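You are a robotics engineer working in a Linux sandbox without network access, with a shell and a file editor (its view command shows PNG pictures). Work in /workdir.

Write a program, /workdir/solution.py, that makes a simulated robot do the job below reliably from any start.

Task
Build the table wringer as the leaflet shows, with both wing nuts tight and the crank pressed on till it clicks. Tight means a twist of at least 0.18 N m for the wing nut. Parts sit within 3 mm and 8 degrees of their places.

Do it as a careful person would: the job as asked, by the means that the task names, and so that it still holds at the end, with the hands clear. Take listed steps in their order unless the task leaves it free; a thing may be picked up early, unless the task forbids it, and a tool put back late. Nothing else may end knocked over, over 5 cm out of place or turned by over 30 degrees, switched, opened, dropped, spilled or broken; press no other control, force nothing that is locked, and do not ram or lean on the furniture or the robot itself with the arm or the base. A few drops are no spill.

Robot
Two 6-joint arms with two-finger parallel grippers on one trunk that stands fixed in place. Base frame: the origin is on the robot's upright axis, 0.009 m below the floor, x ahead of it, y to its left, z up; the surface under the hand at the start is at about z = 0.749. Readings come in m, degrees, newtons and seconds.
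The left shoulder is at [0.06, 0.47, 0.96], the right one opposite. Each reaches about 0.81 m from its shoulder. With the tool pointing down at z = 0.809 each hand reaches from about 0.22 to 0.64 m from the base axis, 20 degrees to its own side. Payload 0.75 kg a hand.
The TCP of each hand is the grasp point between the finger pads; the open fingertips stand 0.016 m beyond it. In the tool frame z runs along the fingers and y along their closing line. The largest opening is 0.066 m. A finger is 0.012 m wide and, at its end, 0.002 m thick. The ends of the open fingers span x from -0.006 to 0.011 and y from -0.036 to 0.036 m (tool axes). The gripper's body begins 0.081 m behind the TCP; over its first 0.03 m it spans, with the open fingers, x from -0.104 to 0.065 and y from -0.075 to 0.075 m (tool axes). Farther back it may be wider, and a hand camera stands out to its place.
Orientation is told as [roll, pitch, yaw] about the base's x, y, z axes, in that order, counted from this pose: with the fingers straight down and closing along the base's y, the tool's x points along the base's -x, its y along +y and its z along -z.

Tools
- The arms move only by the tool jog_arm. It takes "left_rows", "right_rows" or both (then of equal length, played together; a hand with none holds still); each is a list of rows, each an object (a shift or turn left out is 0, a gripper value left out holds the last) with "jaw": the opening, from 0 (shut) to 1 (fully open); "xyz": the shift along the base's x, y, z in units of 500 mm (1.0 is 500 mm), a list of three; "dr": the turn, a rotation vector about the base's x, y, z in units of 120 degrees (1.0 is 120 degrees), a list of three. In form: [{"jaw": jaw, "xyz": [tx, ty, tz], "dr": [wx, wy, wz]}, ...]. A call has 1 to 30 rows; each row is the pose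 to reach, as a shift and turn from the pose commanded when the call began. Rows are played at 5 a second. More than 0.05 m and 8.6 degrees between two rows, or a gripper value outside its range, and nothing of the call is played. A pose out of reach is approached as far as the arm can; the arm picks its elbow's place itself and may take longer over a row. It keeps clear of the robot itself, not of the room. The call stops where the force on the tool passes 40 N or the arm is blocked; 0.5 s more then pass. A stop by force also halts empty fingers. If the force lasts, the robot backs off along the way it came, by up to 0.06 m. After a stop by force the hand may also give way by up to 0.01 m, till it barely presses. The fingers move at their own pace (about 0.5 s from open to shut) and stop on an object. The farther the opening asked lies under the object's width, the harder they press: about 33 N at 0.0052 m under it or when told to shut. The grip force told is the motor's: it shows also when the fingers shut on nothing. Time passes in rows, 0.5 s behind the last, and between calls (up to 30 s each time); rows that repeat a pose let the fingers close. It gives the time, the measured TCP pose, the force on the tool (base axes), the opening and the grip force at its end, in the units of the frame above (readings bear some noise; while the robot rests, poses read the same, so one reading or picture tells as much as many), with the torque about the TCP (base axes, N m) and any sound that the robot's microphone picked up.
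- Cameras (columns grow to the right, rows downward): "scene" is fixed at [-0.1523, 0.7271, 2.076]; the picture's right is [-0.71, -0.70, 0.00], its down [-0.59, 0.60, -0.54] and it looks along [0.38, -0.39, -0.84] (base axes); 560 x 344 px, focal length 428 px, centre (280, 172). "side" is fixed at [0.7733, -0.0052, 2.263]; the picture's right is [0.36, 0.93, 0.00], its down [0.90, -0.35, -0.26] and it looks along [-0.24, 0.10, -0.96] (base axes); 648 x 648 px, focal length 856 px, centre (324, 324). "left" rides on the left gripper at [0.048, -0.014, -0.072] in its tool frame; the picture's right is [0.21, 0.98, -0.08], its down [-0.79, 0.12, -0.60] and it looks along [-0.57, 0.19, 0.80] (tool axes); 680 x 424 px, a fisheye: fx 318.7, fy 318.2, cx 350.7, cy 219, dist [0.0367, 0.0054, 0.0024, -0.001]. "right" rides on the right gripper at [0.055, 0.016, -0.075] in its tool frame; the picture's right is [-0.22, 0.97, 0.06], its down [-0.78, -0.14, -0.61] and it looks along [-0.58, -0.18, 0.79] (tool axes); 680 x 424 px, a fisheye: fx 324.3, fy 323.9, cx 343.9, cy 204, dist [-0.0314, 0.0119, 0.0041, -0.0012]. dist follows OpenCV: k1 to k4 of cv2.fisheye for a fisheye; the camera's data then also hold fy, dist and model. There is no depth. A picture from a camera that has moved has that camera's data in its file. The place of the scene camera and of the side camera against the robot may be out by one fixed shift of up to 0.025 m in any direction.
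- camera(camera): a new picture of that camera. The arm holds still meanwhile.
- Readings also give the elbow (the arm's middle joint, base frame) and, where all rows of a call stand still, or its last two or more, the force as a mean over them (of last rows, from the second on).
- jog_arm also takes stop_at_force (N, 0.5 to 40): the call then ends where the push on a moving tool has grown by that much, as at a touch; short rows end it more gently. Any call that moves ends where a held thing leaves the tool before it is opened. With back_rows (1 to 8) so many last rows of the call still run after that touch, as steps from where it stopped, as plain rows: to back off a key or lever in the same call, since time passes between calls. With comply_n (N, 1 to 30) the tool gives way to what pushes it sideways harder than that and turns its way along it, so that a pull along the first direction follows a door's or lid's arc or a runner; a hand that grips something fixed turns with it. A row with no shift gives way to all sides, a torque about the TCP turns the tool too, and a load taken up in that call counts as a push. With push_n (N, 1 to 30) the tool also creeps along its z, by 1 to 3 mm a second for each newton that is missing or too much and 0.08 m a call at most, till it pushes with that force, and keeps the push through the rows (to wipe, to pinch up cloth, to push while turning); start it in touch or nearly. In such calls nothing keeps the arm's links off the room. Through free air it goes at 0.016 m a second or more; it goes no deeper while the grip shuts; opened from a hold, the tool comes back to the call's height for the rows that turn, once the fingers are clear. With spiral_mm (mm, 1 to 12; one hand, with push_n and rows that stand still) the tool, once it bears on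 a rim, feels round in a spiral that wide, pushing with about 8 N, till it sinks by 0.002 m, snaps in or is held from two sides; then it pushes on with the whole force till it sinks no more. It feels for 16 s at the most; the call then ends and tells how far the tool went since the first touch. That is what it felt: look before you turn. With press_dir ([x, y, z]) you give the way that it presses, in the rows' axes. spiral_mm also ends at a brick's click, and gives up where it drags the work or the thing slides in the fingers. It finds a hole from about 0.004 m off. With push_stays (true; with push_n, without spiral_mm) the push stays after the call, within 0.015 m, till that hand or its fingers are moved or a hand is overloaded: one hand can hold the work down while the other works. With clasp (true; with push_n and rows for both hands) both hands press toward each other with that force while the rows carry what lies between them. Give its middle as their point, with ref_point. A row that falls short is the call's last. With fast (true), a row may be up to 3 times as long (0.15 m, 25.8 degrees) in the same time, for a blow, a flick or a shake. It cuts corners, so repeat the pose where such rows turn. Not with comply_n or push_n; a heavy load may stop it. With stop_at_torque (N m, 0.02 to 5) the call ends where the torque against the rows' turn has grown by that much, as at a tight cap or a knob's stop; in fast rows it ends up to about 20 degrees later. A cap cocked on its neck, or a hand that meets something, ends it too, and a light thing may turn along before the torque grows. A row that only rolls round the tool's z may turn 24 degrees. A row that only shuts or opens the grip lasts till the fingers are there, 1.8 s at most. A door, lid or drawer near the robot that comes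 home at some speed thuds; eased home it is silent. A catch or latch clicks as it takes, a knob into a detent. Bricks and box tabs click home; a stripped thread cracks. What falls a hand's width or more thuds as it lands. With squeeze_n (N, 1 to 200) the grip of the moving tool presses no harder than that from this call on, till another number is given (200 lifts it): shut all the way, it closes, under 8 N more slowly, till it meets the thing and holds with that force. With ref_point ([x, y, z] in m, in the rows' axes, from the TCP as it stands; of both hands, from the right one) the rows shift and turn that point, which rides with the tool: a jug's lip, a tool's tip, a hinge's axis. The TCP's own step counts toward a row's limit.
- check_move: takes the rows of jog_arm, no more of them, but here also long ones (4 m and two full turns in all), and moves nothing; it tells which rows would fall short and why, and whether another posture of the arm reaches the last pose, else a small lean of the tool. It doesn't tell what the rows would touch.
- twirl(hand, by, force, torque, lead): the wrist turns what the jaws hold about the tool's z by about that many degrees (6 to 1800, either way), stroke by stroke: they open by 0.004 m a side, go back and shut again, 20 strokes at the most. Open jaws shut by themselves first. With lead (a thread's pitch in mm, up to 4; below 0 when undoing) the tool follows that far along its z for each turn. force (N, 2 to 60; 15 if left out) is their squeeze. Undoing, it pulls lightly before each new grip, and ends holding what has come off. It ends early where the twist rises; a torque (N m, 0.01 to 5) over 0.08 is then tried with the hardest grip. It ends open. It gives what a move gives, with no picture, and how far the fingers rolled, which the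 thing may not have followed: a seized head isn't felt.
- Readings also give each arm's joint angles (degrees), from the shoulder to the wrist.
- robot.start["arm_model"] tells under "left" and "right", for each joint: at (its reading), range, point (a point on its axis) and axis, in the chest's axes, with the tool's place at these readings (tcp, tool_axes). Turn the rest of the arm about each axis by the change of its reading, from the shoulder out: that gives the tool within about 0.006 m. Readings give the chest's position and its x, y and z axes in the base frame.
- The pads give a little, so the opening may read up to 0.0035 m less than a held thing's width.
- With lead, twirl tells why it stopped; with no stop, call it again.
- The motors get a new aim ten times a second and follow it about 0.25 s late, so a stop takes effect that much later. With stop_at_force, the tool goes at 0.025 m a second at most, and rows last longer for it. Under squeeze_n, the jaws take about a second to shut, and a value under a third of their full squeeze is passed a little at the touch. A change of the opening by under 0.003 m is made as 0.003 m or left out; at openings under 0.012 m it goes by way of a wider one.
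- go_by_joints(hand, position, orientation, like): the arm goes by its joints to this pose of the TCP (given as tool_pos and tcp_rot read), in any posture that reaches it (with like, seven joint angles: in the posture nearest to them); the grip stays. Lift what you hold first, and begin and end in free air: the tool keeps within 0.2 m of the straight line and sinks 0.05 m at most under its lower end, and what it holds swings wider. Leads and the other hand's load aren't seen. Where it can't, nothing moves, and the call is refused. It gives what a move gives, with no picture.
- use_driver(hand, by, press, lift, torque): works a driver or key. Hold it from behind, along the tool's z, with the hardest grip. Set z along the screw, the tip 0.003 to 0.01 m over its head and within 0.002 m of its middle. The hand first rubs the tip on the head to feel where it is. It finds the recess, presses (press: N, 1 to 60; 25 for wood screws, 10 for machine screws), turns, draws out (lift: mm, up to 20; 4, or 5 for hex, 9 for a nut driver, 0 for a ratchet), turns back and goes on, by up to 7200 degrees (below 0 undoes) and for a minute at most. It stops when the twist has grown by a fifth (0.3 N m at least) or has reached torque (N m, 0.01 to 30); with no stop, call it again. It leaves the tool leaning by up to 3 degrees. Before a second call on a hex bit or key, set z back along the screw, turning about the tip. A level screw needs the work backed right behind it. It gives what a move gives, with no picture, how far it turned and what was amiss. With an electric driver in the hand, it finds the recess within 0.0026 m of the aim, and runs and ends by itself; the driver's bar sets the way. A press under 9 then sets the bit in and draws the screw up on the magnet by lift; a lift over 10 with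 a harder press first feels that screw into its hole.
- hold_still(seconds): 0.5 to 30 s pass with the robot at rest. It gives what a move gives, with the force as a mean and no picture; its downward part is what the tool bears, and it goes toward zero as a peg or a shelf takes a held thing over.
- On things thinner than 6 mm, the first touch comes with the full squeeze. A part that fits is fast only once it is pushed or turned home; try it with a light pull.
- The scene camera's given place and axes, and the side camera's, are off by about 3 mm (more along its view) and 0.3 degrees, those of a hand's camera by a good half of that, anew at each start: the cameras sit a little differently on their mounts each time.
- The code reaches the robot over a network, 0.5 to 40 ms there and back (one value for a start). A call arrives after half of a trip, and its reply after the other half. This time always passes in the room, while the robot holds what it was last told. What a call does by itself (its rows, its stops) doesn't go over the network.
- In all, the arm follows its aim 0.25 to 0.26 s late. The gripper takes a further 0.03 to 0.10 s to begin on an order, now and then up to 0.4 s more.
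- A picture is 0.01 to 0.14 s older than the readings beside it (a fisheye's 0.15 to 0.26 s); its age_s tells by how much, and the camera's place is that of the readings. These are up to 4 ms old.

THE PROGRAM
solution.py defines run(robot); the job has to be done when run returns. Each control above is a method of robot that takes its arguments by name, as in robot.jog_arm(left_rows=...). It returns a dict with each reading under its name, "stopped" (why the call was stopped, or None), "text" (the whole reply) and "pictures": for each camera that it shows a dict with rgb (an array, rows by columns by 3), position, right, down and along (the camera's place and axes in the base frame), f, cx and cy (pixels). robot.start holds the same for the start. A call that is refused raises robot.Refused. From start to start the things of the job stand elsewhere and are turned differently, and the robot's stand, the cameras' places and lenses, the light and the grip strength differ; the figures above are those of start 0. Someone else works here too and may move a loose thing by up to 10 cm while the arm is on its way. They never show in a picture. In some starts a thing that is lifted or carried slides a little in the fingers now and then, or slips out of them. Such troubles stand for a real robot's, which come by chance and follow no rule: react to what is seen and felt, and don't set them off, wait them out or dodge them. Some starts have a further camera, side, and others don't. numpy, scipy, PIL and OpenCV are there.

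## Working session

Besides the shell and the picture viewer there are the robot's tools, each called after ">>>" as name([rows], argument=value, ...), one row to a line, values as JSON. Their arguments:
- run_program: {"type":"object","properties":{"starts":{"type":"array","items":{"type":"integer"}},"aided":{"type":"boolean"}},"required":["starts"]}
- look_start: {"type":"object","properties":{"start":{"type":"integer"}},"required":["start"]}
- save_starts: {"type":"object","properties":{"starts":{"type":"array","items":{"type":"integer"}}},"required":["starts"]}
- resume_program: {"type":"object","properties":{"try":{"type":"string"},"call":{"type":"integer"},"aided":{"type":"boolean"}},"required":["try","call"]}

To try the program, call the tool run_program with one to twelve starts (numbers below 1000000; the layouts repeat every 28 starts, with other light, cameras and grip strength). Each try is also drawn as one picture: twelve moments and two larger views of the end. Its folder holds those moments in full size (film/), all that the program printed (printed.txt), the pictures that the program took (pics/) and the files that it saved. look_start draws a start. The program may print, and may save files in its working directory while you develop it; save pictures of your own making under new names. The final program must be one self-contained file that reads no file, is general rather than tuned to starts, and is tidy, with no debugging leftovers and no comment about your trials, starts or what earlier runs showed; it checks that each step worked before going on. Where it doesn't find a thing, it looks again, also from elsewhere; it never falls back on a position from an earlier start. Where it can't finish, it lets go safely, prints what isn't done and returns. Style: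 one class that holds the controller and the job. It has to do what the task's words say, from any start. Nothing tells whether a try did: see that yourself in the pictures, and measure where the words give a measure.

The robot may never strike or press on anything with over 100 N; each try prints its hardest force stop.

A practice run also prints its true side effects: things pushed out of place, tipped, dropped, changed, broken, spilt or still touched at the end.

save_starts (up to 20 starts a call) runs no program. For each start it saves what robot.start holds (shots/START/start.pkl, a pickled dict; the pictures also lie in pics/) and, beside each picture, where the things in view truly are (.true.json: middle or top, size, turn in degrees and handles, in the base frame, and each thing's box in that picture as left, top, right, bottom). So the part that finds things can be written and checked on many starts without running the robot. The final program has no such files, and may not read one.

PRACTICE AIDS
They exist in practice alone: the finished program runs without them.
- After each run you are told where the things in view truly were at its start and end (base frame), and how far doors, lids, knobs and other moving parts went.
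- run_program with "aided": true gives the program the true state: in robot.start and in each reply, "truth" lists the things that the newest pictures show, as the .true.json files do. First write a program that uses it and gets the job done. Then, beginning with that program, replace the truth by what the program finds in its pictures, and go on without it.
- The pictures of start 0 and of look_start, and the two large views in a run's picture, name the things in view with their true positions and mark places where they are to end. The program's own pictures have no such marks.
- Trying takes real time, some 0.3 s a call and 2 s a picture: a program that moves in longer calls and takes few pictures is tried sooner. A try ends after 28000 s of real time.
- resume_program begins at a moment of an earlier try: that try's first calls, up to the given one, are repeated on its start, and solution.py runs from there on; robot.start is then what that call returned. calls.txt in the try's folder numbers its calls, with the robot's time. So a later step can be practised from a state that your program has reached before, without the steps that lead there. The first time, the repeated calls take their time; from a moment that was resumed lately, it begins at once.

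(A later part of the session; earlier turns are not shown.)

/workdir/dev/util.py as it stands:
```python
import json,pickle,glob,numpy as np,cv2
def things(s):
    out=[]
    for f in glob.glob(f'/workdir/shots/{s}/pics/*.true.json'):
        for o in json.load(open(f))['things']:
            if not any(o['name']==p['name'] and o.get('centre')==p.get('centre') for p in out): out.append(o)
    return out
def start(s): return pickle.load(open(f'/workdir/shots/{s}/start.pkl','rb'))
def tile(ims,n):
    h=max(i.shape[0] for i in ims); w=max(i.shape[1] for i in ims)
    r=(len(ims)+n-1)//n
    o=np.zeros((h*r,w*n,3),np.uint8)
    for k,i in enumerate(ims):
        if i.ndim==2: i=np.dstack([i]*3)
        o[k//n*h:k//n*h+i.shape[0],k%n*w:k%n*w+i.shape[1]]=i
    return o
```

View /workdir/dev/side0.png

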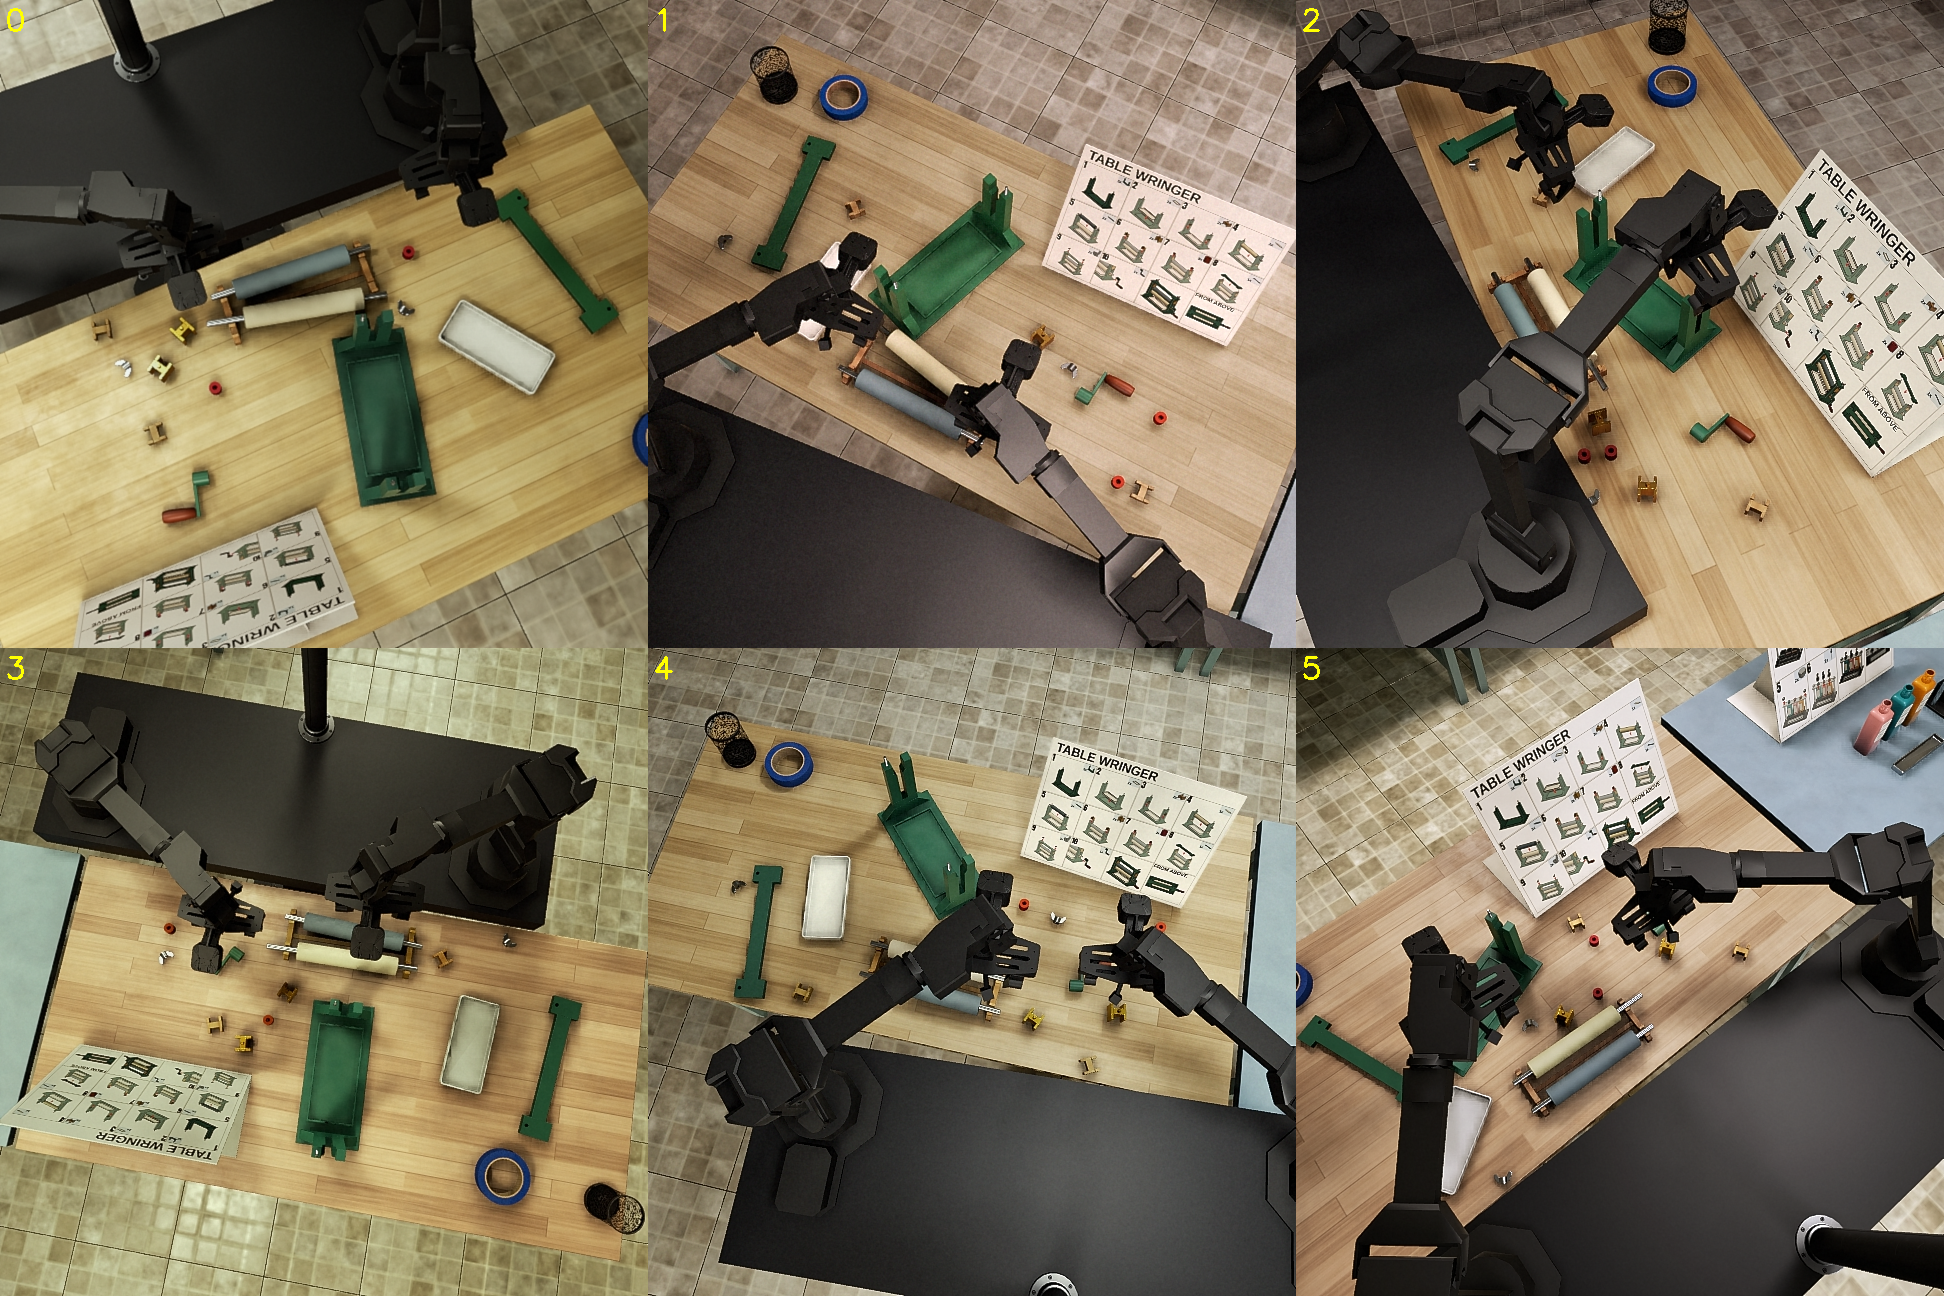

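View /workdir/dev/scene0.png

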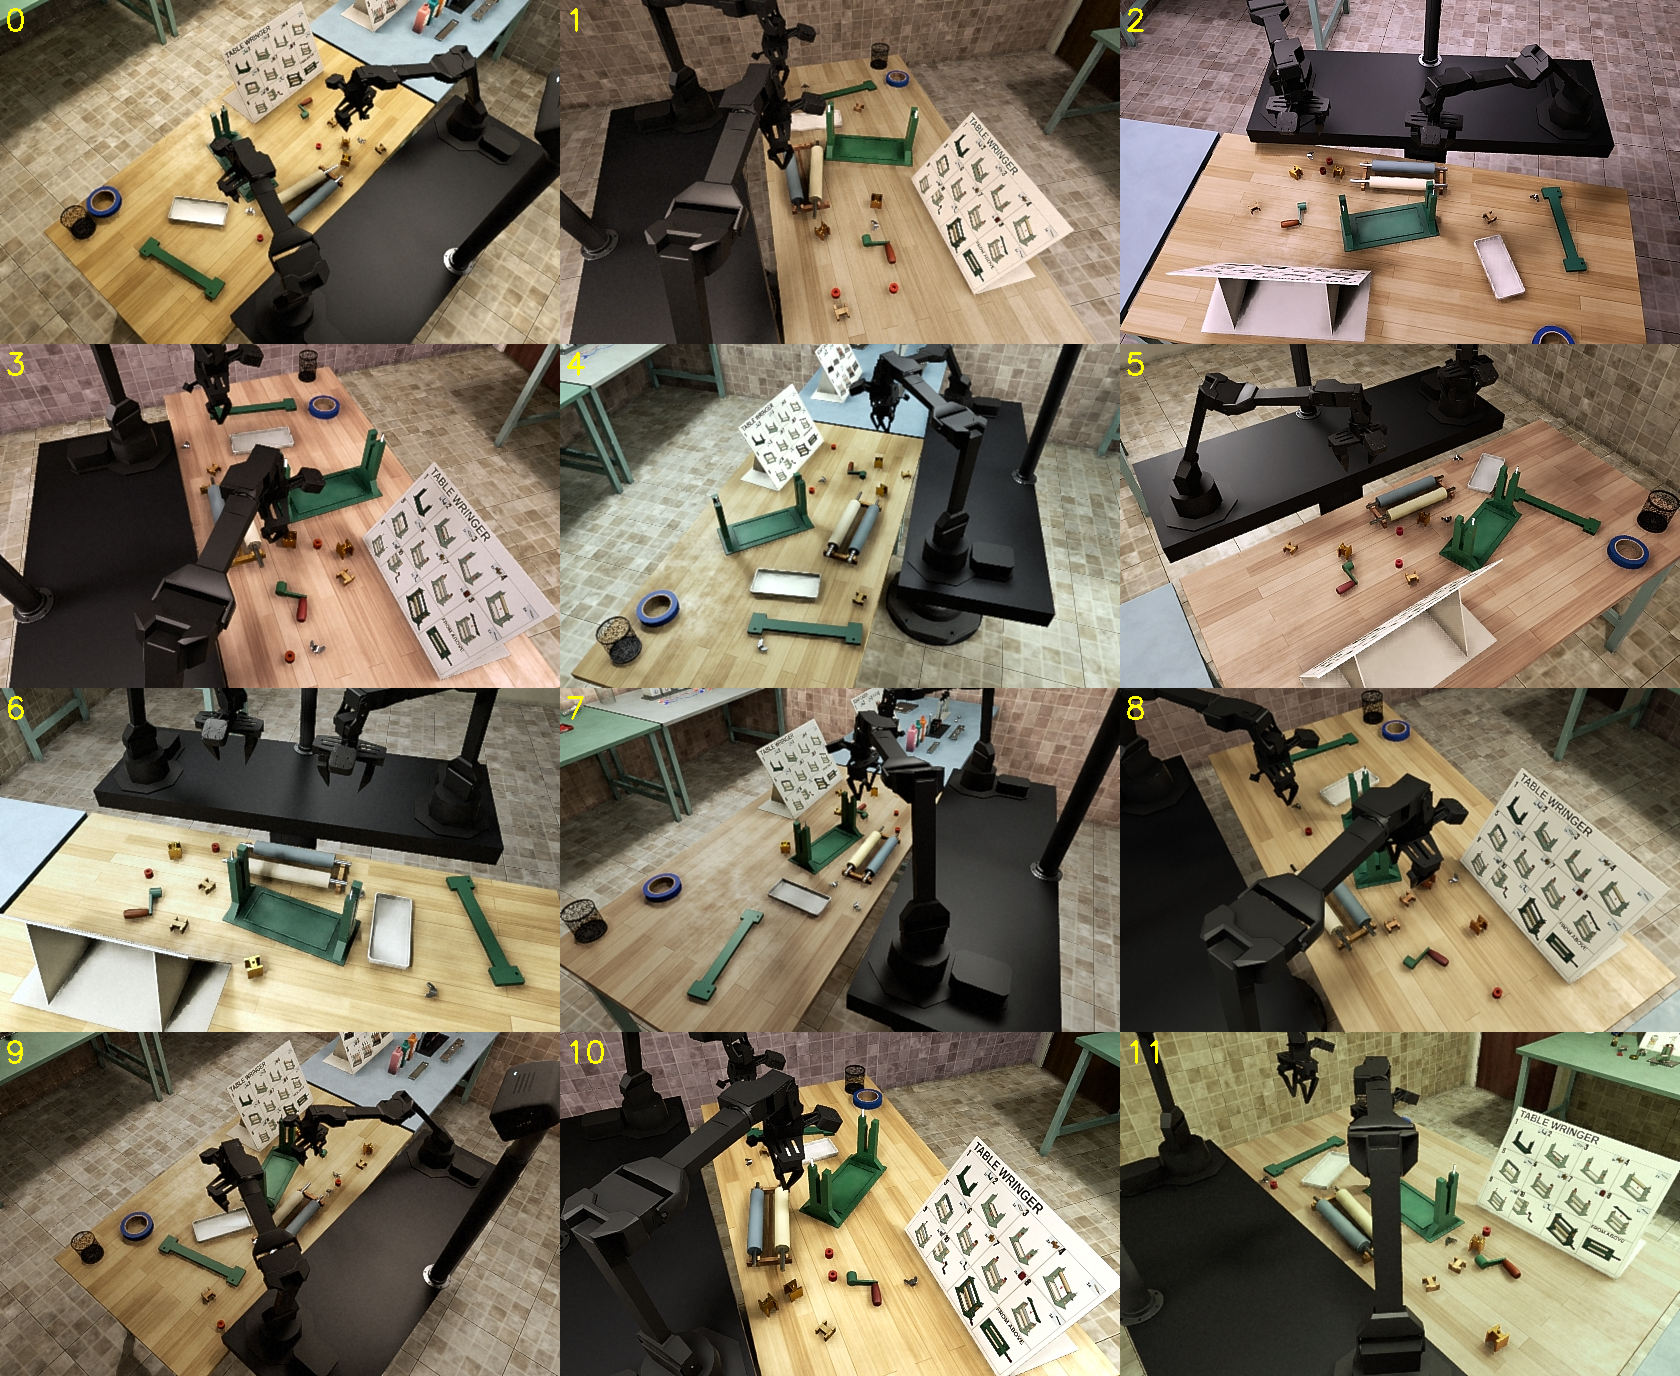

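```bash
cd /workdir/dev; python3 -c "
from util import *
import collections
D=collections.defaultdict(list)
for s in range(40):
  T=things(s)
  for o in T: D[o['name']].append((s,o))
  g=lambda n:[o for o in T if n in o['name']]
  f=lambda n:' '.join('(%.2f,%.2f,%d)'%(o['centre'][0],o['centre'][1],o['yaw']) for o in g(n))
  fr=g('frame')[0]
  print(s,len(T),'k=%.3f'%(fr['size'][0]/0.309),'z',fr['foot_top_z'][0],'F',f('frame'),'rest',f('rest'),'pan',f('pan'),'bar',f('top bar'),'crank',f('crank'),'L',f('leaflet'), list(start(s)['pictures'])[3:])
for n,v in D.items():
  c=np.array([o['centre'] for s,o in v]); print(n,len(v),c.min(0),c.max(0),collections.Counter(o.get('tilt') for s,o in v), set(k for s,o in v for k in o))
"
```

```text
0 15 k=1.000 z 0.749 F (0.58,0.19,168) rest (0.31,0.13,-92) pan (0.54,0.43,36) bar (0.42,0.60,13) crank (0.59,-0.19,-12) L  ['side']
1 15 k=1.029 z 0.744 F (0.62,0.17,155) rest (0.36,0.12,-96) pan (0.48,0.39,-11) bar (0.65,0.54,3) crank (0.49,-0.21,-12) L  ['side']
2 16 k=0.945 z 0.732 F (0.46,-0.11,-76) rest (0.28,-0.08,-91) pan (0.58,0.22,19) bar (0.43,0.43,8) crank (0.44,-0.41,16) L (0.71,-0.37,-90) ['side']
3 16 k=1.081 z 0.745 F (0.60,0.20,-176) rest (0.29,0.17,-88) pan (0.47,0.50,-5) bar (0.49,0.69,173) crank (0.38,-0.13,-25) L (0.73,-0.20,-89) ['side']
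4 16 k=1.036 z 0.731 F (0.67,0.38,38) rest (0.36,0.32,-97) pan (0.52,0.60,7) bar (0.41,0.74,7) crank (0.42,-0.02,4) L (0.75,-0.04,-101) ['side']
5 15 k=0.935 z 0.748 F (0.54,0.22,-68) rest (0.31,0.11,-91) pan (0.33,0.41,-55) bar (0.57,0.47,-157) crank (0.47,-0.21,6) L  ['side']
6 15 k=1.042 z 0.747 F (0.47,0.09,-102) rest (0.29,0.05,-92) pan (0.45,0.33,-1) bar (0.39,0.55,17) crank (0.51,-0.30,22) L  ['side']
7 15 k=0.939 z 0.733 F (0.49,0.04,76) rest (0.32,0.03,-94) pan (0.46,0.31,-5) bar (0.54,0.56,96) crank (0.46,-0.24,-18) L  ['side']
8 16 k=0.942 z 0.734 F (0.53,0.02,-109) rest (0.35,-0.10,-87) pan (0.60,0.27,-171) bar (0.60,0.52,-2) crank (0.46,-0.37,18) L (0.81,-0.38,-92) ['side']
9 15 k=1.074 z 0.748 F (0.53,-0.02,-72) rest (0.33,0.11,-85) pan (0.51,0.29,62) bar (0.46,0.45,15) crank (0.49,-0.28,11) L  ['side']
10 15 k=1.010 z 0.741 F (0.58,-0.00,36) rest (0.32,-0.06,-106) pan (0.52,0.20,-179) bar (0.51,0.35,-16) crank (0.47,-0.36,-21) L  ['side']
11 15 k=1.039 z 0.732 F (0.52,-0.03,-92) rest (0.33,0.02,-94) pan (0.44,0.30,28) bar (0.44,0.44,-174) crank (0.50,-0.37,-19) L  ['side']
12 15 k=1.000 z 0.733 F (0.57,0.27,93) rest (0.41,0.28,-87) pan (0.64,0.56,8) bar (0.63,0.68,20) crank (0.49,-0.02,18) L  ['side']
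13 16 k=1.042 z 0.748 F (0.68,0.36,4) rest (0.35,0.39,-96) pan (0.53,0.62,-15) bar (0.58,0.84,-77) crank (0.52,0.03,5) L (0.73,-0.07,-90) ['side']
14 15 k=1.084 z 0.735 F (0.56,0.17,73) rest (0.35,0.17,-96) pan (0.51,0.42,1) bar (0.58,0.57,-20) crank (0.50,-0.13,-31) L  ['side']
15 15 k=0.932 z 0.733 F (0.57,0.01,97) rest (0.41,-0.09,-87) pan (0.52,0.28,8) bar (0.52,0.49,150) crank (0.63,-0.30,-6) L  ['side']
16 15 k=1.055 z 0.747 F (0.58,-0.03,-99) rest (0.34,-0.02,-106) pan (0.47,0.21,9) bar (0.56,0.37,-11) crank (0.45,-0.36,-2) L  ['side']
17 15 k=0.948 z 0.742 F (0.47,0.17,-79) rest (0.30,0.19,-94) pan (0.48,0.40,175) bar (0.65,0.64,63) crank (0.53,-0.15,39) L  ['side']
18 16 k=1.078 z 0.741 F (0.49,0.28,-97) rest (0.29,0.33,-95) pan (0.48,0.57,-168) bar (0.55,0.72,-11) crank (0.38,0.04,9) L (0.68,0.02,-100) ['side']
19 15 k=0.987 z 0.732 F (0.56,0.13,-44) rest (0.30,0.02,-82) pan (0.42,0.36,-7) bar (0.38,0.51,22) crank (0.58,-0.29,-7) L  ['side']
20 15 k=0.942 z 0.737 F (0.62,0.07,-78) rest (0.44,0.07,-93) pan (0.61,0.30,-162) bar (0.75,0.50,-87) crank (0.61,-0.32,16) L  ['side']
21 15 k=0.984 z 0.741 F (0.58,0.15,174) rest (0.32,0.11,-95) pan (0.46,0.33,-5) bar (0.42,0.56,-31) crank (0.46,-0.28,7) L  ['side']
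22 16 k=0.990 z 0.738 F (0.50,0.04,-96) rest (0.32,0.12,-107) pan (0.50,0.39,2) bar (0.37,0.55,-171) crank (0.53,-0.18,30) L (0.75,-0.16,-89) ['side']
23 16 k=1.042 z 0.737 F (0.59,0.21,-176) rest (0.34,0.15,-93) pan (0.53,0.41,-10) bar (0.46,0.55,0) crank (0.54,-0.16,-19) L (0.72,-0.15,-86) ['side']
24 16 k=1.074 z 0.743 F (0.48,-0.09,-113) rest (0.29,0.01,-97) pan (0.56,0.18,-3) bar (0.60,0.48,24) crank (0.51,-0.37,1) L (0.75,-0.30,-87) ['side']
25 15 k=0.955 z 0.74 F (0.51,0.02,-83) rest (0.35,0.05,-86) pan (0.52,0.33,-118) bar (0.71,0.39,-105) crank (0.57,-0.35,-5) L  ['side']
26 15 k=1.065 z 0.747 F (0.51,0.09,-91) rest (0.33,0.04,-82) pan (0.38,0.34,-5) bar (0.44,0.46,-10) crank (0.49,-0.31,5) L  ['side']
27 15 k=0.990 z 0.742 F (0.54,-0.07,72) rest (0.37,-0.00,-87) pan (0.61,0.23,95) bar (0.56,0.54,-172) crank (0.47,-0.36,-8) L  ['side']
28 15 k=1.000 z 0.749 F (0.58,0.19,168) rest (0.31,0.13,-92) pan (0.54,0.43,36) bar (0.42,0.60,13) crank (0.59,-0.19,-12) L  ['side']
29 15 k=1.029 z 0.744 F (0.62,0.17,155) rest (0.36,0.12,-96) pan (0.48,0.39,-11) bar (0.65,0.54,3) crank (0.49,-0.21,-12) L  ['side']
30 16 k=0.945 z 0.732 F (0.46,-0.11,-76) rest (0.28,-0.08,-91) pan (0.58,0.22,19) bar (0.43,0.43,8) crank (0.44,-0.41,16) L (0.71,-0.37,-90) ['side']
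31 16 k=1.081 z 0.745 F (0.60,0.20,-176) rest (0.29,0.17,-88) pan (0.47,0.50,-5) bar (0.49,0.69,173) crank (0.38,-0.13,-25) L (0.73,-0.20,-89) ['side']
32 16 k=1.036 z 0.731 F (0.67,0.38,38) rest (0.36,0.32,-97) pan (0.52,0.60,7) bar (0.41,0.74,7) crank (0.42,-0.02,4) L (0.75,-0.04,-101) ['side']
33 16 k=0.935 z 0.748 F (0.54,0.22,-68) rest (0.31,0.11,-91) pan (0.33,0.41,-55) bar (0.58,0.47,-157) crank (0.47,-0.21,6) L (0.75,-0.20,-86) ['side']
34 16 k=1.042 z 0.747 F (0.47,0.09,-102) rest (0.29,0.05,-92) pan (0.45,0.33,-1) bar (0.39,0.55,17) crank (0.51,-0.30,22) L (0.72,-0.25,-91) ['side']
35 15 k=0.939 z 0.733 F (0.49,0.04,76) rest (0.32,0.03,-94) pan (0.46,0.31,-5) bar (0.54,0.56,96) crank (0.46,-0.24,-18) L  ['side']
36 15 k=0.942 z 0.734 F (0.53,0.02,-109) rest (0.35,-0.10,-87) pan (0.60,0.27,-171) bar (0.60,0.52,-2) crank (0.46,-0.37,18) L  ['side']
37 15 k=1.074 z 0.748 F (0.53,-0.02,-72) rest (0.33,0.11,-85) pan (0.51,0.29,62) bar (0.46,0.45,15) crank (0.49,-0.28,11) L  ['side']
38 15 k=1.010 z 0.741 F (0.58,-0.00,36) rest (0.32,-0.06,-106) pan (0.52,0.20,-179) bar (0.51,0.35,-16) crank (0.47,-0.36,-21) L  ['side']
39 15 k=1.039 z 0.732 F (0.52,-0.03,-92) rest (0.33,0.02,-94) pan (0.44,0.30,28) bar (0.44,0.44,-174) crank (0.50,-0.37,-19) L  ['side']
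green wringer frame 40 [ 0.457 -0.109  0.829] [0.678 0.38  0.858] Counter({0: 40}) {'box', 'centre', 'yaw', 'foot_top_z', 'tilt', 'name', 'size'}
white drip pan 40 [0.33  0.182 0.74 ] [0.636 0.62  0.758] Counter({0: 40}) {'box', 'centre', 'yaw', 'foot_top_z', 'tilt', 'name', 'size'}
wooden bearing block 80 [ 0.224 -0.545  0.741] [0.676 0.677 0.759] Counter({0: 80}) {'box', 'centre', 'yaw', 'foot_top_z', 'tilt', 'name', 'size'}
brass pressure block 80 [ 0.24  -0.498  0.753] [0.706 0.198 0.773] Counter({0: 80}) {'box', 'centre', 'yaw', 'foot_top_z', 'tilt', 'name', 'size'}
red rubber buffer 80 [ 0.221 -0.52   0.741] [0.594 0.778 0.758] Counter({0: 80}) {'box', 'centre', 'yaw', 'foot_top_z', 'tilt', 'name', 'size'}
cream drive roller 40 [ 0.263 -0.1    0.756] [0.481 0.369 0.776] Counter({90: 34, 89: 4, 88: 1, 91: 1}) {'box', 'centre', 'yaw', 'foot_top_z', 'tilt', 'name', 'size'}
grey top roller 40 [ 0.242 -0.108  0.756] [0.403 0.374 0.776] Counter({90: 40}) {'box', 'centre', 'yaw', 'foot_top_z', 'tilt', 'name', 'size'}
green top bar 40 [0.372 0.348 0.738] [0.753 0.836 0.756] Counter({0: 40}) {'box', 'centre', 'yaw', 'foot_top_z', 'tilt', 'name', 'size'}
wing nut 80 [ 0.196 -0.398  0.739] [0.663 0.82  0.756] Counter({90: 80}) {'box', 'centre', 'yaw', 'foot_top_z', 'tilt', 'name', 'size'}
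green wringer crank 40 [ 0.377 -0.409  0.744] [0.628 0.041 0.762] Counter({86: 40}) {'box', 'centre', 'yaw', 'foot_top_z', 'tilt', 'name', 'size'}
wooden roller rest 40 [ 0.277 -0.099  0.745] [0.438 0.39  0.763] Counter({0: 40}) {'box', 'centre', 'yaw', 'foot_top_z', 'tilt', 'name', 'size'}
wringer leaflet 14 [ 0.68  -0.382  0.857] [0.806 0.018 0.889] Counter({0: 14}) {'box', 'centre', 'yaw', 'foot_top_z', 'tilt', 'name', 'size'}
```

```bash
cd /workdir; cat > dev/base0.py <<'E'
import time, pickle
import numpy as np, cv2
from scipy.spatial.transform import Rotation as Rot
R0 = np.diag([-1.0, 1.0, -1.0])
def rz(a): return Rot.from_euler('z', a, degrees=True).as_matrix()
def ry(a): return Rot.from_euler('y', a, degrees=True).as_matrix()
def rx(a): return Rot.from_euler('x', a, degrees=True).as_matrix()
SH={'left':np.array([0.06,0.47,0.96]),'right':np.array([0.06,-0.47,0.96])}
def ori(az,tilt,roll=0):
    return rz(az)@ry(-tilt)@rz(roll)@R0
class B:
    def __init__(s,robot):
        s.r=robot; s.last=robot.start; s.cmd={h:s.pose(h) for h in SH}; s.log=[]
    def pose(s,h):
        return np.array(s.last[h+'_tool_pos']), Rot.from_euler('xyz',s.last[h+'_tcp_rot'],degrees=True).as_matrix()@R0
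    def show(s,h,tag=''):
        p,R=s.pose(h); c,C=s.cmd[h]
        print(tag,h,'t',s.last['time_s'],'p',p,'err',np.round((p-c)*1e3,1),np.round(Rot.from_matrix(R@C.T).as_rotvec(degrees=True),1),'F',s.last[h+'_ft_force'],'M',s.last[h+'_moment'],'w',s.last[h+'_width'],s.last[h+'_grasp_force'],'q',s.last[h+'_joint angles'],s.last['stopped'])
    def move(s,h,p,R=None,jaw=None,step=0.04,hold=0,**kw):
        c,C=s.cmd[h]; p=np.array(p,float)
        if R is None: R=C
        w=Rot.from_matrix(R@C.T).as_rotvec(degrees=True); d=p-c
        n=int(max(1,np.ceil(max(np.linalg.norm(d)/step,np.linalg.norm(w)/8))))
        rows=[dict(xyz=list(d*i/n/0.5),dr=list(w*i/n/120)) for i in range(1,n+1)]
        rows+= [dict(rows[-1]) for _ in range(hold)]
        if jaw is not None:
            for r in rows: r['jaw']=jaw
        t=time.time()
        s.last=s.r.jog_arm(**{h+'_rows':rows},**kw); s.cmd[h]=(p,R)
        s.show(h,'move %.1fs'%(time.time()-t))
    def goj(s,h,p,R,**kw):
        t=time.time()
        try: s.last=s.r.go_by_joints(hand=h,position=list(map(float,p)),orientation=list(Rot.from_matrix(R@R0.T).as_euler('xyz',degrees=True)),**kw)
        except s.r.Refused as e: print('refused',e); return False
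        s.cmd[h]=(np.array(p,float),R); s.show(h,'goj %.1fs'%(time.time()-t)); return True
    def pic(s,c,tag=''):
        t=time.time()
        r=s.r.camera(camera=c); r['tag']=tag; s.log.append(r); print('pic',len(s.log)-1,c,tag,'%.1fs'%(time.time()-t))
        return r
    def dump(s): pickle.dump([s.r.start]+s.log,open('log.pkl','wb'))
    def az(s,h,p): return np.degrees(np.arctan2(p[1]-SH[h][1],p[0]-SH[h][0]))
E
cat dev/base0.py - > solution.py <<'E'
def run(robot):
    b=B(robot)
    print(robot.start.keys()); print(robot.start.get('truth'))
    h='right'
    for y,z,x in [(-0.37,0.93,0.50),(-0.26,0.99,0.62),(-0.44,0.99,0.62),(-0.44,0.88,0.57),(-0.26,0.88,0.57)]:
        p=[x,y,z]
        b.move(h,p,ori(5,35))
        r=b.pic(h)
    print(b.last['text']); print(b.last.keys(), b.last['pictures'].keys()); print(r['text'])
    b.dump()
E
```

```text
(no output)
```

>>> run_program(starts=[2], aided=true)

```text
start 2: the program ran to its end; ended at 8 s after 10 calls; force stops 0; side effects: wringer frame is still touched; picture: runs/004_start2/film.png
truly, at the start (base frame, m): green wringer frame middle [0.457, -0.109, 0.829], turned -76.0 degrees; white drip pan middle [0.577, 0.219, 0.74], turned 19.0 degrees; wooden bearing block middle [0.412, 0.203, 0.741], turned 35.0 degrees; wooden bearing block middle [0.418, -0.541, 0.741], turned 124.0 degrees; brass pressure block middle [0.27, -0.29, 0.753], turned 78.0 degrees; brass pressure block middle [0.28, -0.431, 0.753], turned -32.0 degrees; red rubber buffer middle [0.221, -0.329, 0.741], turned 53.0 degrees; red rubber buffer middle [0.262, -0.345, 0.741], turned 42.0 degrees; cream drive roller middle [0.309, -0.088, 0.756], turned -1.0 degrees; grey top roller middle [0.242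, -0.076, 0.756], turned 179.0 degrees; green top bar middle [0.433, 0.426, 0.738], turned 8.0 degrees; wing nut middle [0.196, -0.398, 0.739], turned 93.0 degrees; wing nut middle [0.329, 0.353, 0.739], turned -30.0 degrees; green wringer crank middle [0.44, -0.409, 0.744], turned 16.0 degrees; wooden roller rest middle [0.277, -0.076, 0.745], turned -91.0 degrees; wringer leaflet middle [0.712, -0.369, 0.871], turned -90.0 degrees
truly, at the end (base frame, m): green wringer frame middle [0.457, -0.109, 0.829], turned -75.0 degrees; white drip pan middle [0.577, 0.219, 0.74], turned 19.0 degrees; wooden bearing block middle [0.412, 0.203, 0.741], turned 35.0 degrees; wooden bearing block middle [0.418, -0.541, 0.741], turned 124.0 degrees; brass pressure block middle [0.27, -0.29, 0.753], turned 78.0 degrees; brass pressure block middle [0.28, -0.431, 0.753], turned -32.0 degrees; red rubber buffer middle [0.221, -0.329, 0.741], turned 53.0 degrees; red rubber buffer middle [0.262, -0.345, 0.741], turned 42.0 degrees; cream drive roller middle [0.309, -0.088, 0.756], turned -1.0 degrees; grey top roller middle [0.242, -0.076, 0.756], turned 179.0 degrees; green top bar middle [0.433, 0.426, 0.738], turned 8.0 degrees; wing nut middle [0.196, -0.398, 0.739], turned 93.0 degrees; wing nut middle [0.329, 0.353, 0.739], turned -30.0 degrees; green wringer crank middle [0.44, -0.409, 0.744], turned 16.0 degrees; wringer leaflet middle [0.712, -0.369, 0.871], turned -90.0 degrees; wooden roller rest middle [0.277, -0.076, 0.745], turned -91.0 degrees
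, -0.076, 0.745], 'size': [0.265, 0.109, 0.026], 'yaw': -91.0, 'tilt': 0, 'foot_top_z': [0.732, 0.758]}, {'name': 'wringer leaflet', 'centre': [0.712, -0.369, 0.871], 'size': [0.441, 0.202, 0.279], 'yaw': -90.0, 'tilt': 0, 'foot_top_z': [0.732, 1.011]}]
move 1.1s right t 1.7 p [ 0.4993 -0.3695  0.9336] err [-0.7  0.5  3.6] [ 0.2 -0.2  0.1] F [-0.9, 0.2, 1.7] M [0.05, 0.13, -0.05] w 0.0659 0.0 q [15.4, 4.3, 0.0, 117.5, -14.3, 24.1, 21.6] None
pic 0 right  1.1s
move 1.0s right t 3.2 p [ 0.6163 -0.2616  0.9845] err [-3.7 -1.6 -5.5] [-0.3  0.3  0.1] F [-6.0, -2.7, -0.7] M [0.02, -0.11, 0.08] w 0.0659 0.0 q [24.2, 27.2, 0.0, 72.6, -14.7, 48.1, 25.6] None
pic 1 right  0.8s
move 1.0s right t 4.8 p [ 0.6199 -0.4415  0.977 ] err [ -0.1  -1.5 -13. ] [ 0.   1.5 -0.1] F [7.3, -0.1, 0.0] M [-0.03, 0.11, -0.02] w 0.0659 0.0 q [2.4, 20.4, 0.0, 84.4, 2.2, 41.7, -3.7] None
pic 2 right  0.8s
move 0.8s right t 6.2 p [ 0.5688 -0.4414  0.8821] err [-1.2 -1.4  2.1] [0.2 0.  0.1] F [2.4, 0.1, 1.7] M [-0.04, 0.08, 0.04] w 0.0659 0.1 q [2.6, 19.0, 0.0, 107.5, 5.0, 18.7, -6.7] None
pic 3 right  0.8s
move 1.0s right t 7.7 p [ 0.5712 -0.2769  0.879 ] err [  1.2 -16.9  -1. ] [ 0.2  0.1 -1.8] F [1.5, -4.3, -0.7] M [0.06, 0.06, -0.2] w 0.0656 0.1 q [25.1, 26.1, 0.0, 96.2, -27.2, 27.5, 42.8] None
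pic 4 right  0.7s
time_s: 7.7
left_tool_pos: [0.351, 0.0193, 1.0127]
left_tcp_rot: [1.0, 0.6, -0.4]
left_ft_force: [-3.7, 6.1, -2.6]
left_moment: [-0.12, -0.14, 0.04]
left_width: 0.0659
left_grasp_force: 0.0
left_joint angles: [57.1, 43.9, 0.0, 31.1, 0.1, 106.1, 56.8]
left_elbow: [0.1959, 0.2589, 1.1349]
right_tool_pos: [0.5712, -0.2769, 0.879]
right_tcp_rot: [0.2, -34.9, 3.1]
right_ft_force: [1.5, -4.3, -0.7]
right_moment: [0.06, 0.06, -0.2]
right_width: 0.0656
right_grasp_force: 0.1
right_joint angles: [25.1, 26.1, 0.0, 96.2, -27.2, 27.5, 42.8]
right_elbow: [0.228, -0.391, 1.203]
right joints allow a turn about the tool's z of: [130.0, -220.0]
chest position: [0.0001, 0.0002, 0.9599]
chest axes: [[1.0, 0.0, -0.0001], [0.0, 1.0, -0.0001], [0.0001, 0.0001, 1.0]]
dict_keys(['stopped', 'text', 'time_s', 'left_tool_pos', 'left_tcp_rot', 'left_ft_force', 'left_moment', 'left_width', 'left_grasp_force', 'left_joint angles', 'left_elbow', 'right_tool_pos', 'right_tcp_rot', 'right_ft_force', 'right_moment', 'right_width', 'right_grasp_force', 'right_joint angles', 'right_elbow', "right joints allow a turn about the tool's z of", 'chest position', 'chest axes', 'truth', 'pictures']) dict_keys([])
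taken
```

```bash
cd /workdir/dev; ls ../runs/004_start2 ../runs/004_start2/pics ../runs/004_start2/film; cat ../runs/004_start2/calls.txt | cut -c1-200; python3 -c "
from util import *
ims=[cv2.imread(f)[::-1,::-1] for f in sorted(glob.glob('../runs/004_start2/pics/*right.png'))]
print(len(ims))
cv2.imwrite('a.png',tile([cv2.resize(i,None,fx=1.4,fy=1.4,interpolation=cv2.INTER_CUBIC) for i in ims[-4:]],2))
"
```

```text
../runs/004_start2:
calls.txt
film
film.png
log.pkl
pics
printed.txt
solution.py

../runs/004_start2/film:
00_0s.png
01_0s.png
02_0s.png
03_6s.png
04_6s.png
05_6s.png
06_6s.png
07_6s.png
08_6s.png
09_8s.png
10_8s.png
11_8s.png

../runs/004_start2/pics:
000_left.json
000_left.png
000_right.json
000_right.png
000_scene.json
000_scene.png
000_side.json
000_side.png
002_right.json
002_right.png
004_right.json
004_right.png
006_right.json
006_right.png
009_right.json
009_right.png
011_right.json
011_right.png
1 1.7 s jog_arm
2 1.7 s camera
3 3.2 s jog_arm
4 3.3 s camera
5 4.8 s jog_arm
6 4.8 s camera
7 6.2 s jog_arm
8 6.2 s camera
9 7.7 s jog_arm
10 7.8 s camera
6
```

View /workdir/dev/a.png

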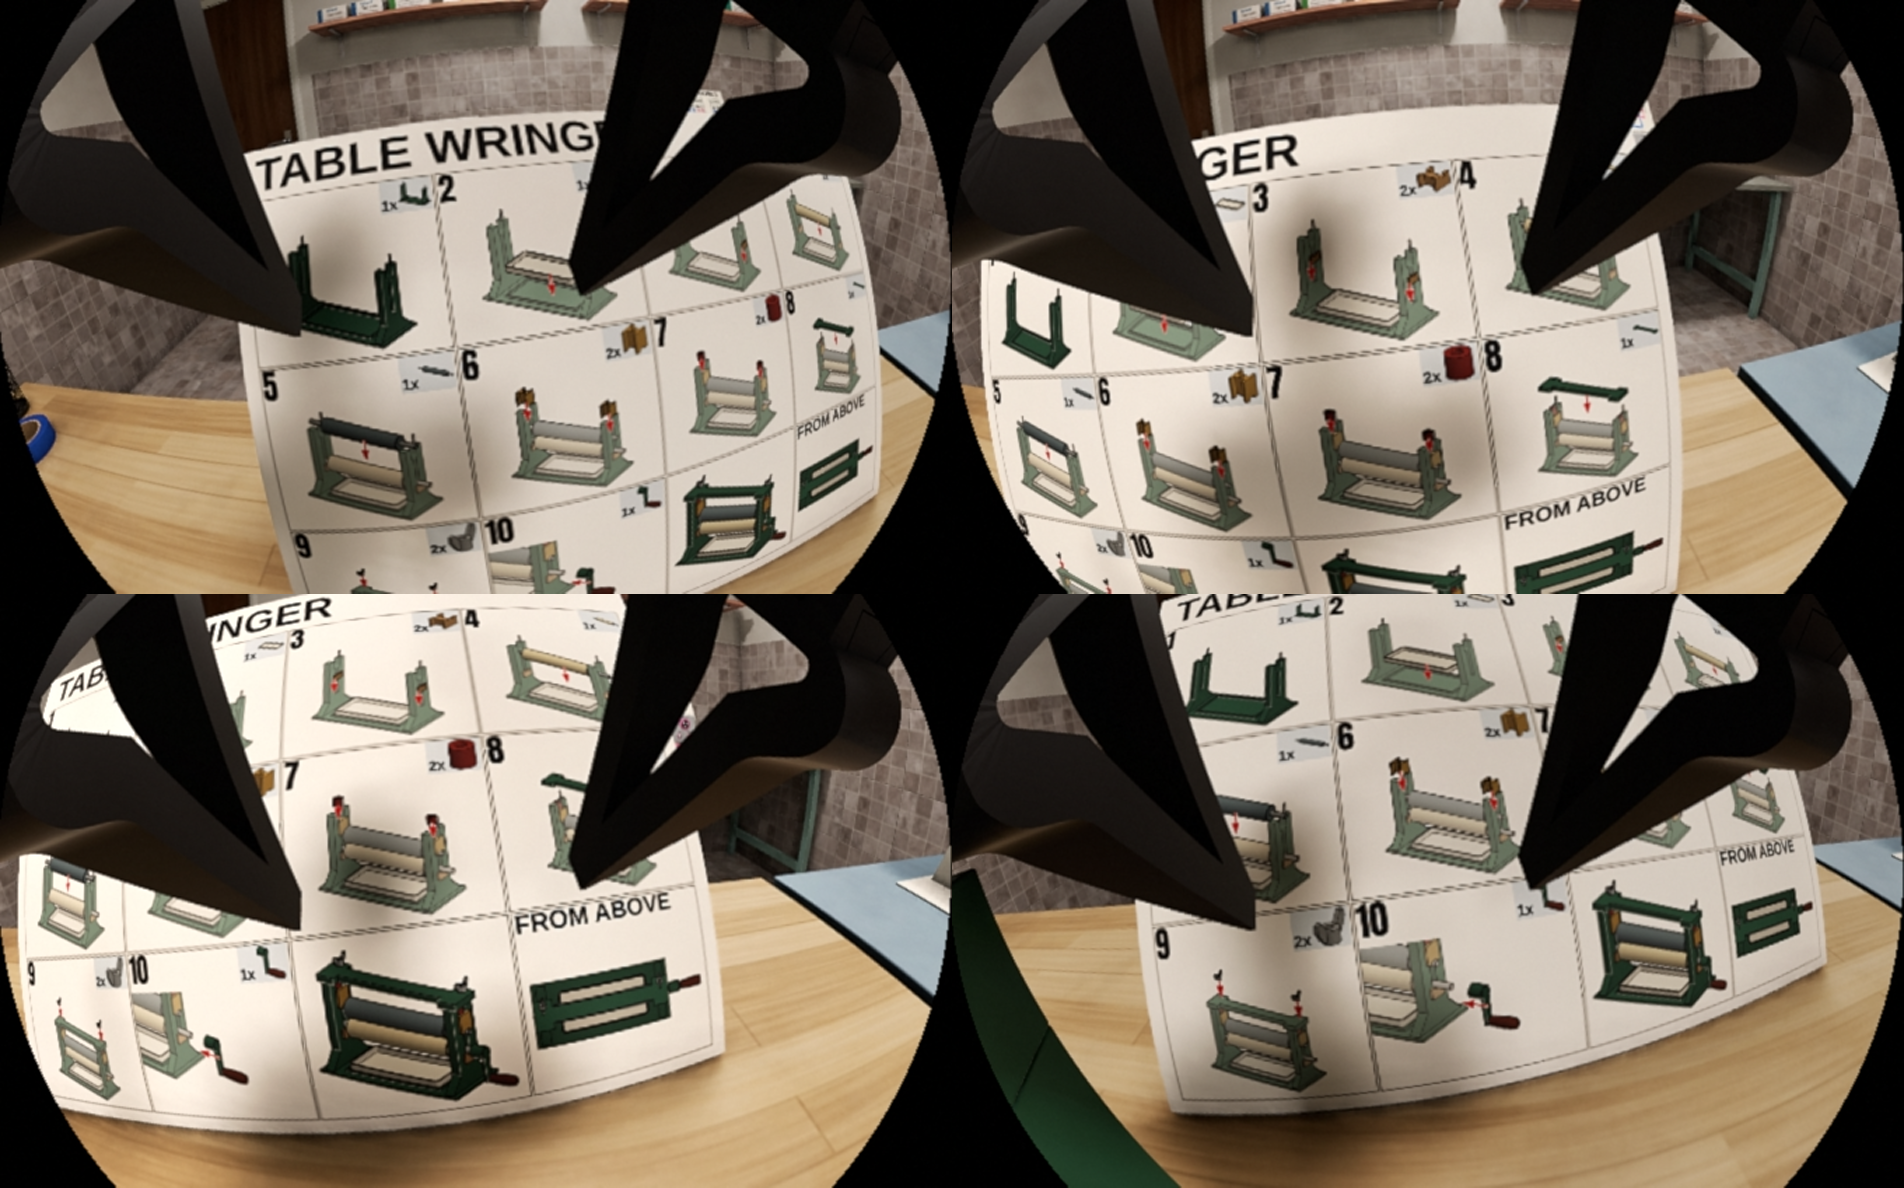

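View /workdir/runs/004_start2/film.png

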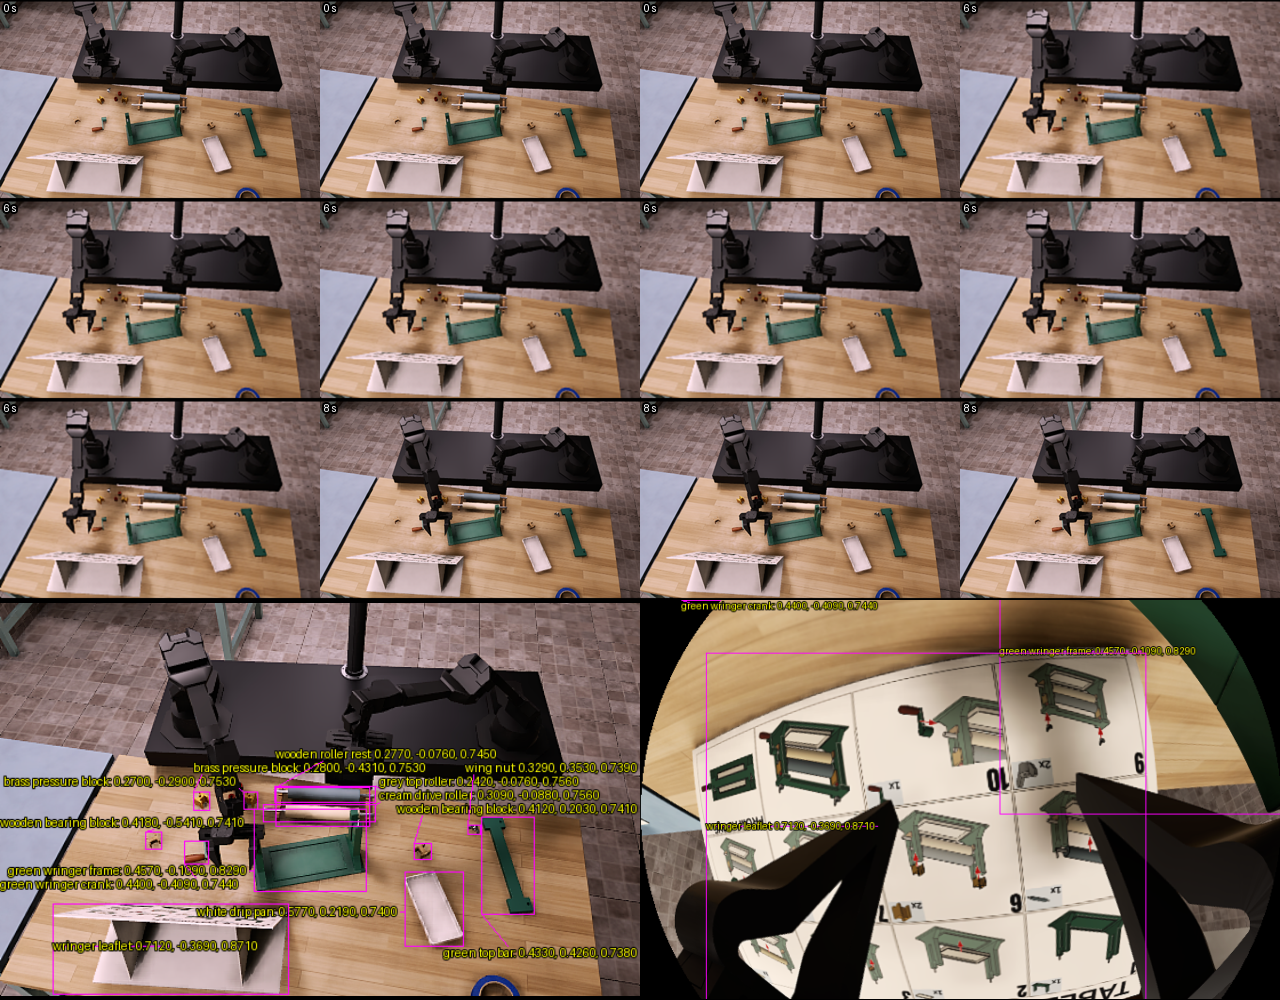

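```bash
cd /workdir; cat dev/base0.py - > solution.py <<'E'
import sys
def run(robot):
    sys.stdout=open('out.txt','w')
    b=B(robot); T=0.732
    def orbit(h,c,top,tag,views):
        c=np.array(c); a=b.az(h,c)
        p,R=b.cmd[h]; b.move(h,[p[0],p[1],max(p[2],0.87)])
        b.move(h,[c[0],c[1],max(p[2],0.87)],ori(a,0))
        for tilt,roll,back,dz in views:
            R=ori(a,tilt,roll); f=-R[:,0]; f[2]=0; f/=np.linalg.norm(f)
            b.move(h,np.array([c[0],c[1],T+top+dz])-f*back,R,hold=1)
            b.pic(h,tag)
    V=[(0,0,0,0.035),(25,0,0.04,0.03),(-25,0,0.0,0.035),(0,90,0.0,0.035),(0,-40,0,0.035),(0,-130,0,0.035),(0,0,0,0.1)]
    b.move('right',[0.35,-0.5,1.03],ori(0,0))
    b.move('left',[0.33,0.35,1.03],ori(-20,0))
    orbit('right',(0.418,-0.541),0.02,'wood',V)
    orbit('right',(0.44,-0.409),0.025,'crank',V)
    orbit('right',(0.28,-0.431),0.043,'brass',V)
    orbit('right',(0.262,-0.345),0.035,'buf',[V[0],V[2],V[-1]])
    orbit('left',(0.329,0.353),0.014,'nut',V)
    orbit('left',(0.31,0.41),0.014,'bar',[V[0],V[3],V[5],V[6]])
    orbit('left',(0.55,0.443),0.014,'bar',[V[0],V[1],V[3],V[6]])
    orbit('left',(0.433,0.426),0.014,'bar',[(0,90,0,0.1),V[6]])
    orbit('left',(0.55,0.23),0.018,'pan',[(0,0,0.05,0.08),(0,0,0,0.13)])
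    b.move('left',[0.4,0.3,1.05],ori(-20,0))
    orbit('left',(0.28,0.06),0.05,'rollL',[(0,0,0,0.04),(20,0,0.06,0.04),(0,40,0,0.06),(0,0,0,0.27)])
    orbit('left',(0.425,0.02),0.194,'frameL',[(5,0,0,0.045),(25,0,0.06,0.045),(0,-40,0.03,0.045),(0,50,0.03,0.045),(20,0,0.1,0.1)])
    b.move('left',[0.33,0.35,1.05],ori(-20,0))
    b.move('right',[0.28,-0.35,0.9],ori(0,0))
    orbit('right',(0.28,-0.22),0.05,'rollR',[(0,0,0,0.04),(20,0,0.06,0.05),(0,-50,0,0.04),(0,40,0,0.04),(0,0,0,0.27)])
    orbit('right',(0.487,-0.235),0.194,'frameR',[(0,0,0,0.04),(25,0,0.06,0.04),(0,-30,0.03,0.04),(0,75,0.02,0.04),(0,75,0.07,0.04),(0,150,0.02,0.04),(0,20,0.1,0.04),(0,-105,0.02,0.04),(0,-105,0.09,0.04),(-15,0,0,0.04),(20,0,0.1,0.1)])
    orbit('right',(0.457,-0.109),0.194,'frameR',[(10,-25,0.1,0.05),(25,-25,0.18,0.0),(10,-25,0.1,0.12)])
    b.move('right',[0.35,-0.5,1.05],ori(0,0))
    b.pic('side');b.pic('scene')
    b.dump(); sys.stdout.flush()
E
```

```text
(no output)
```

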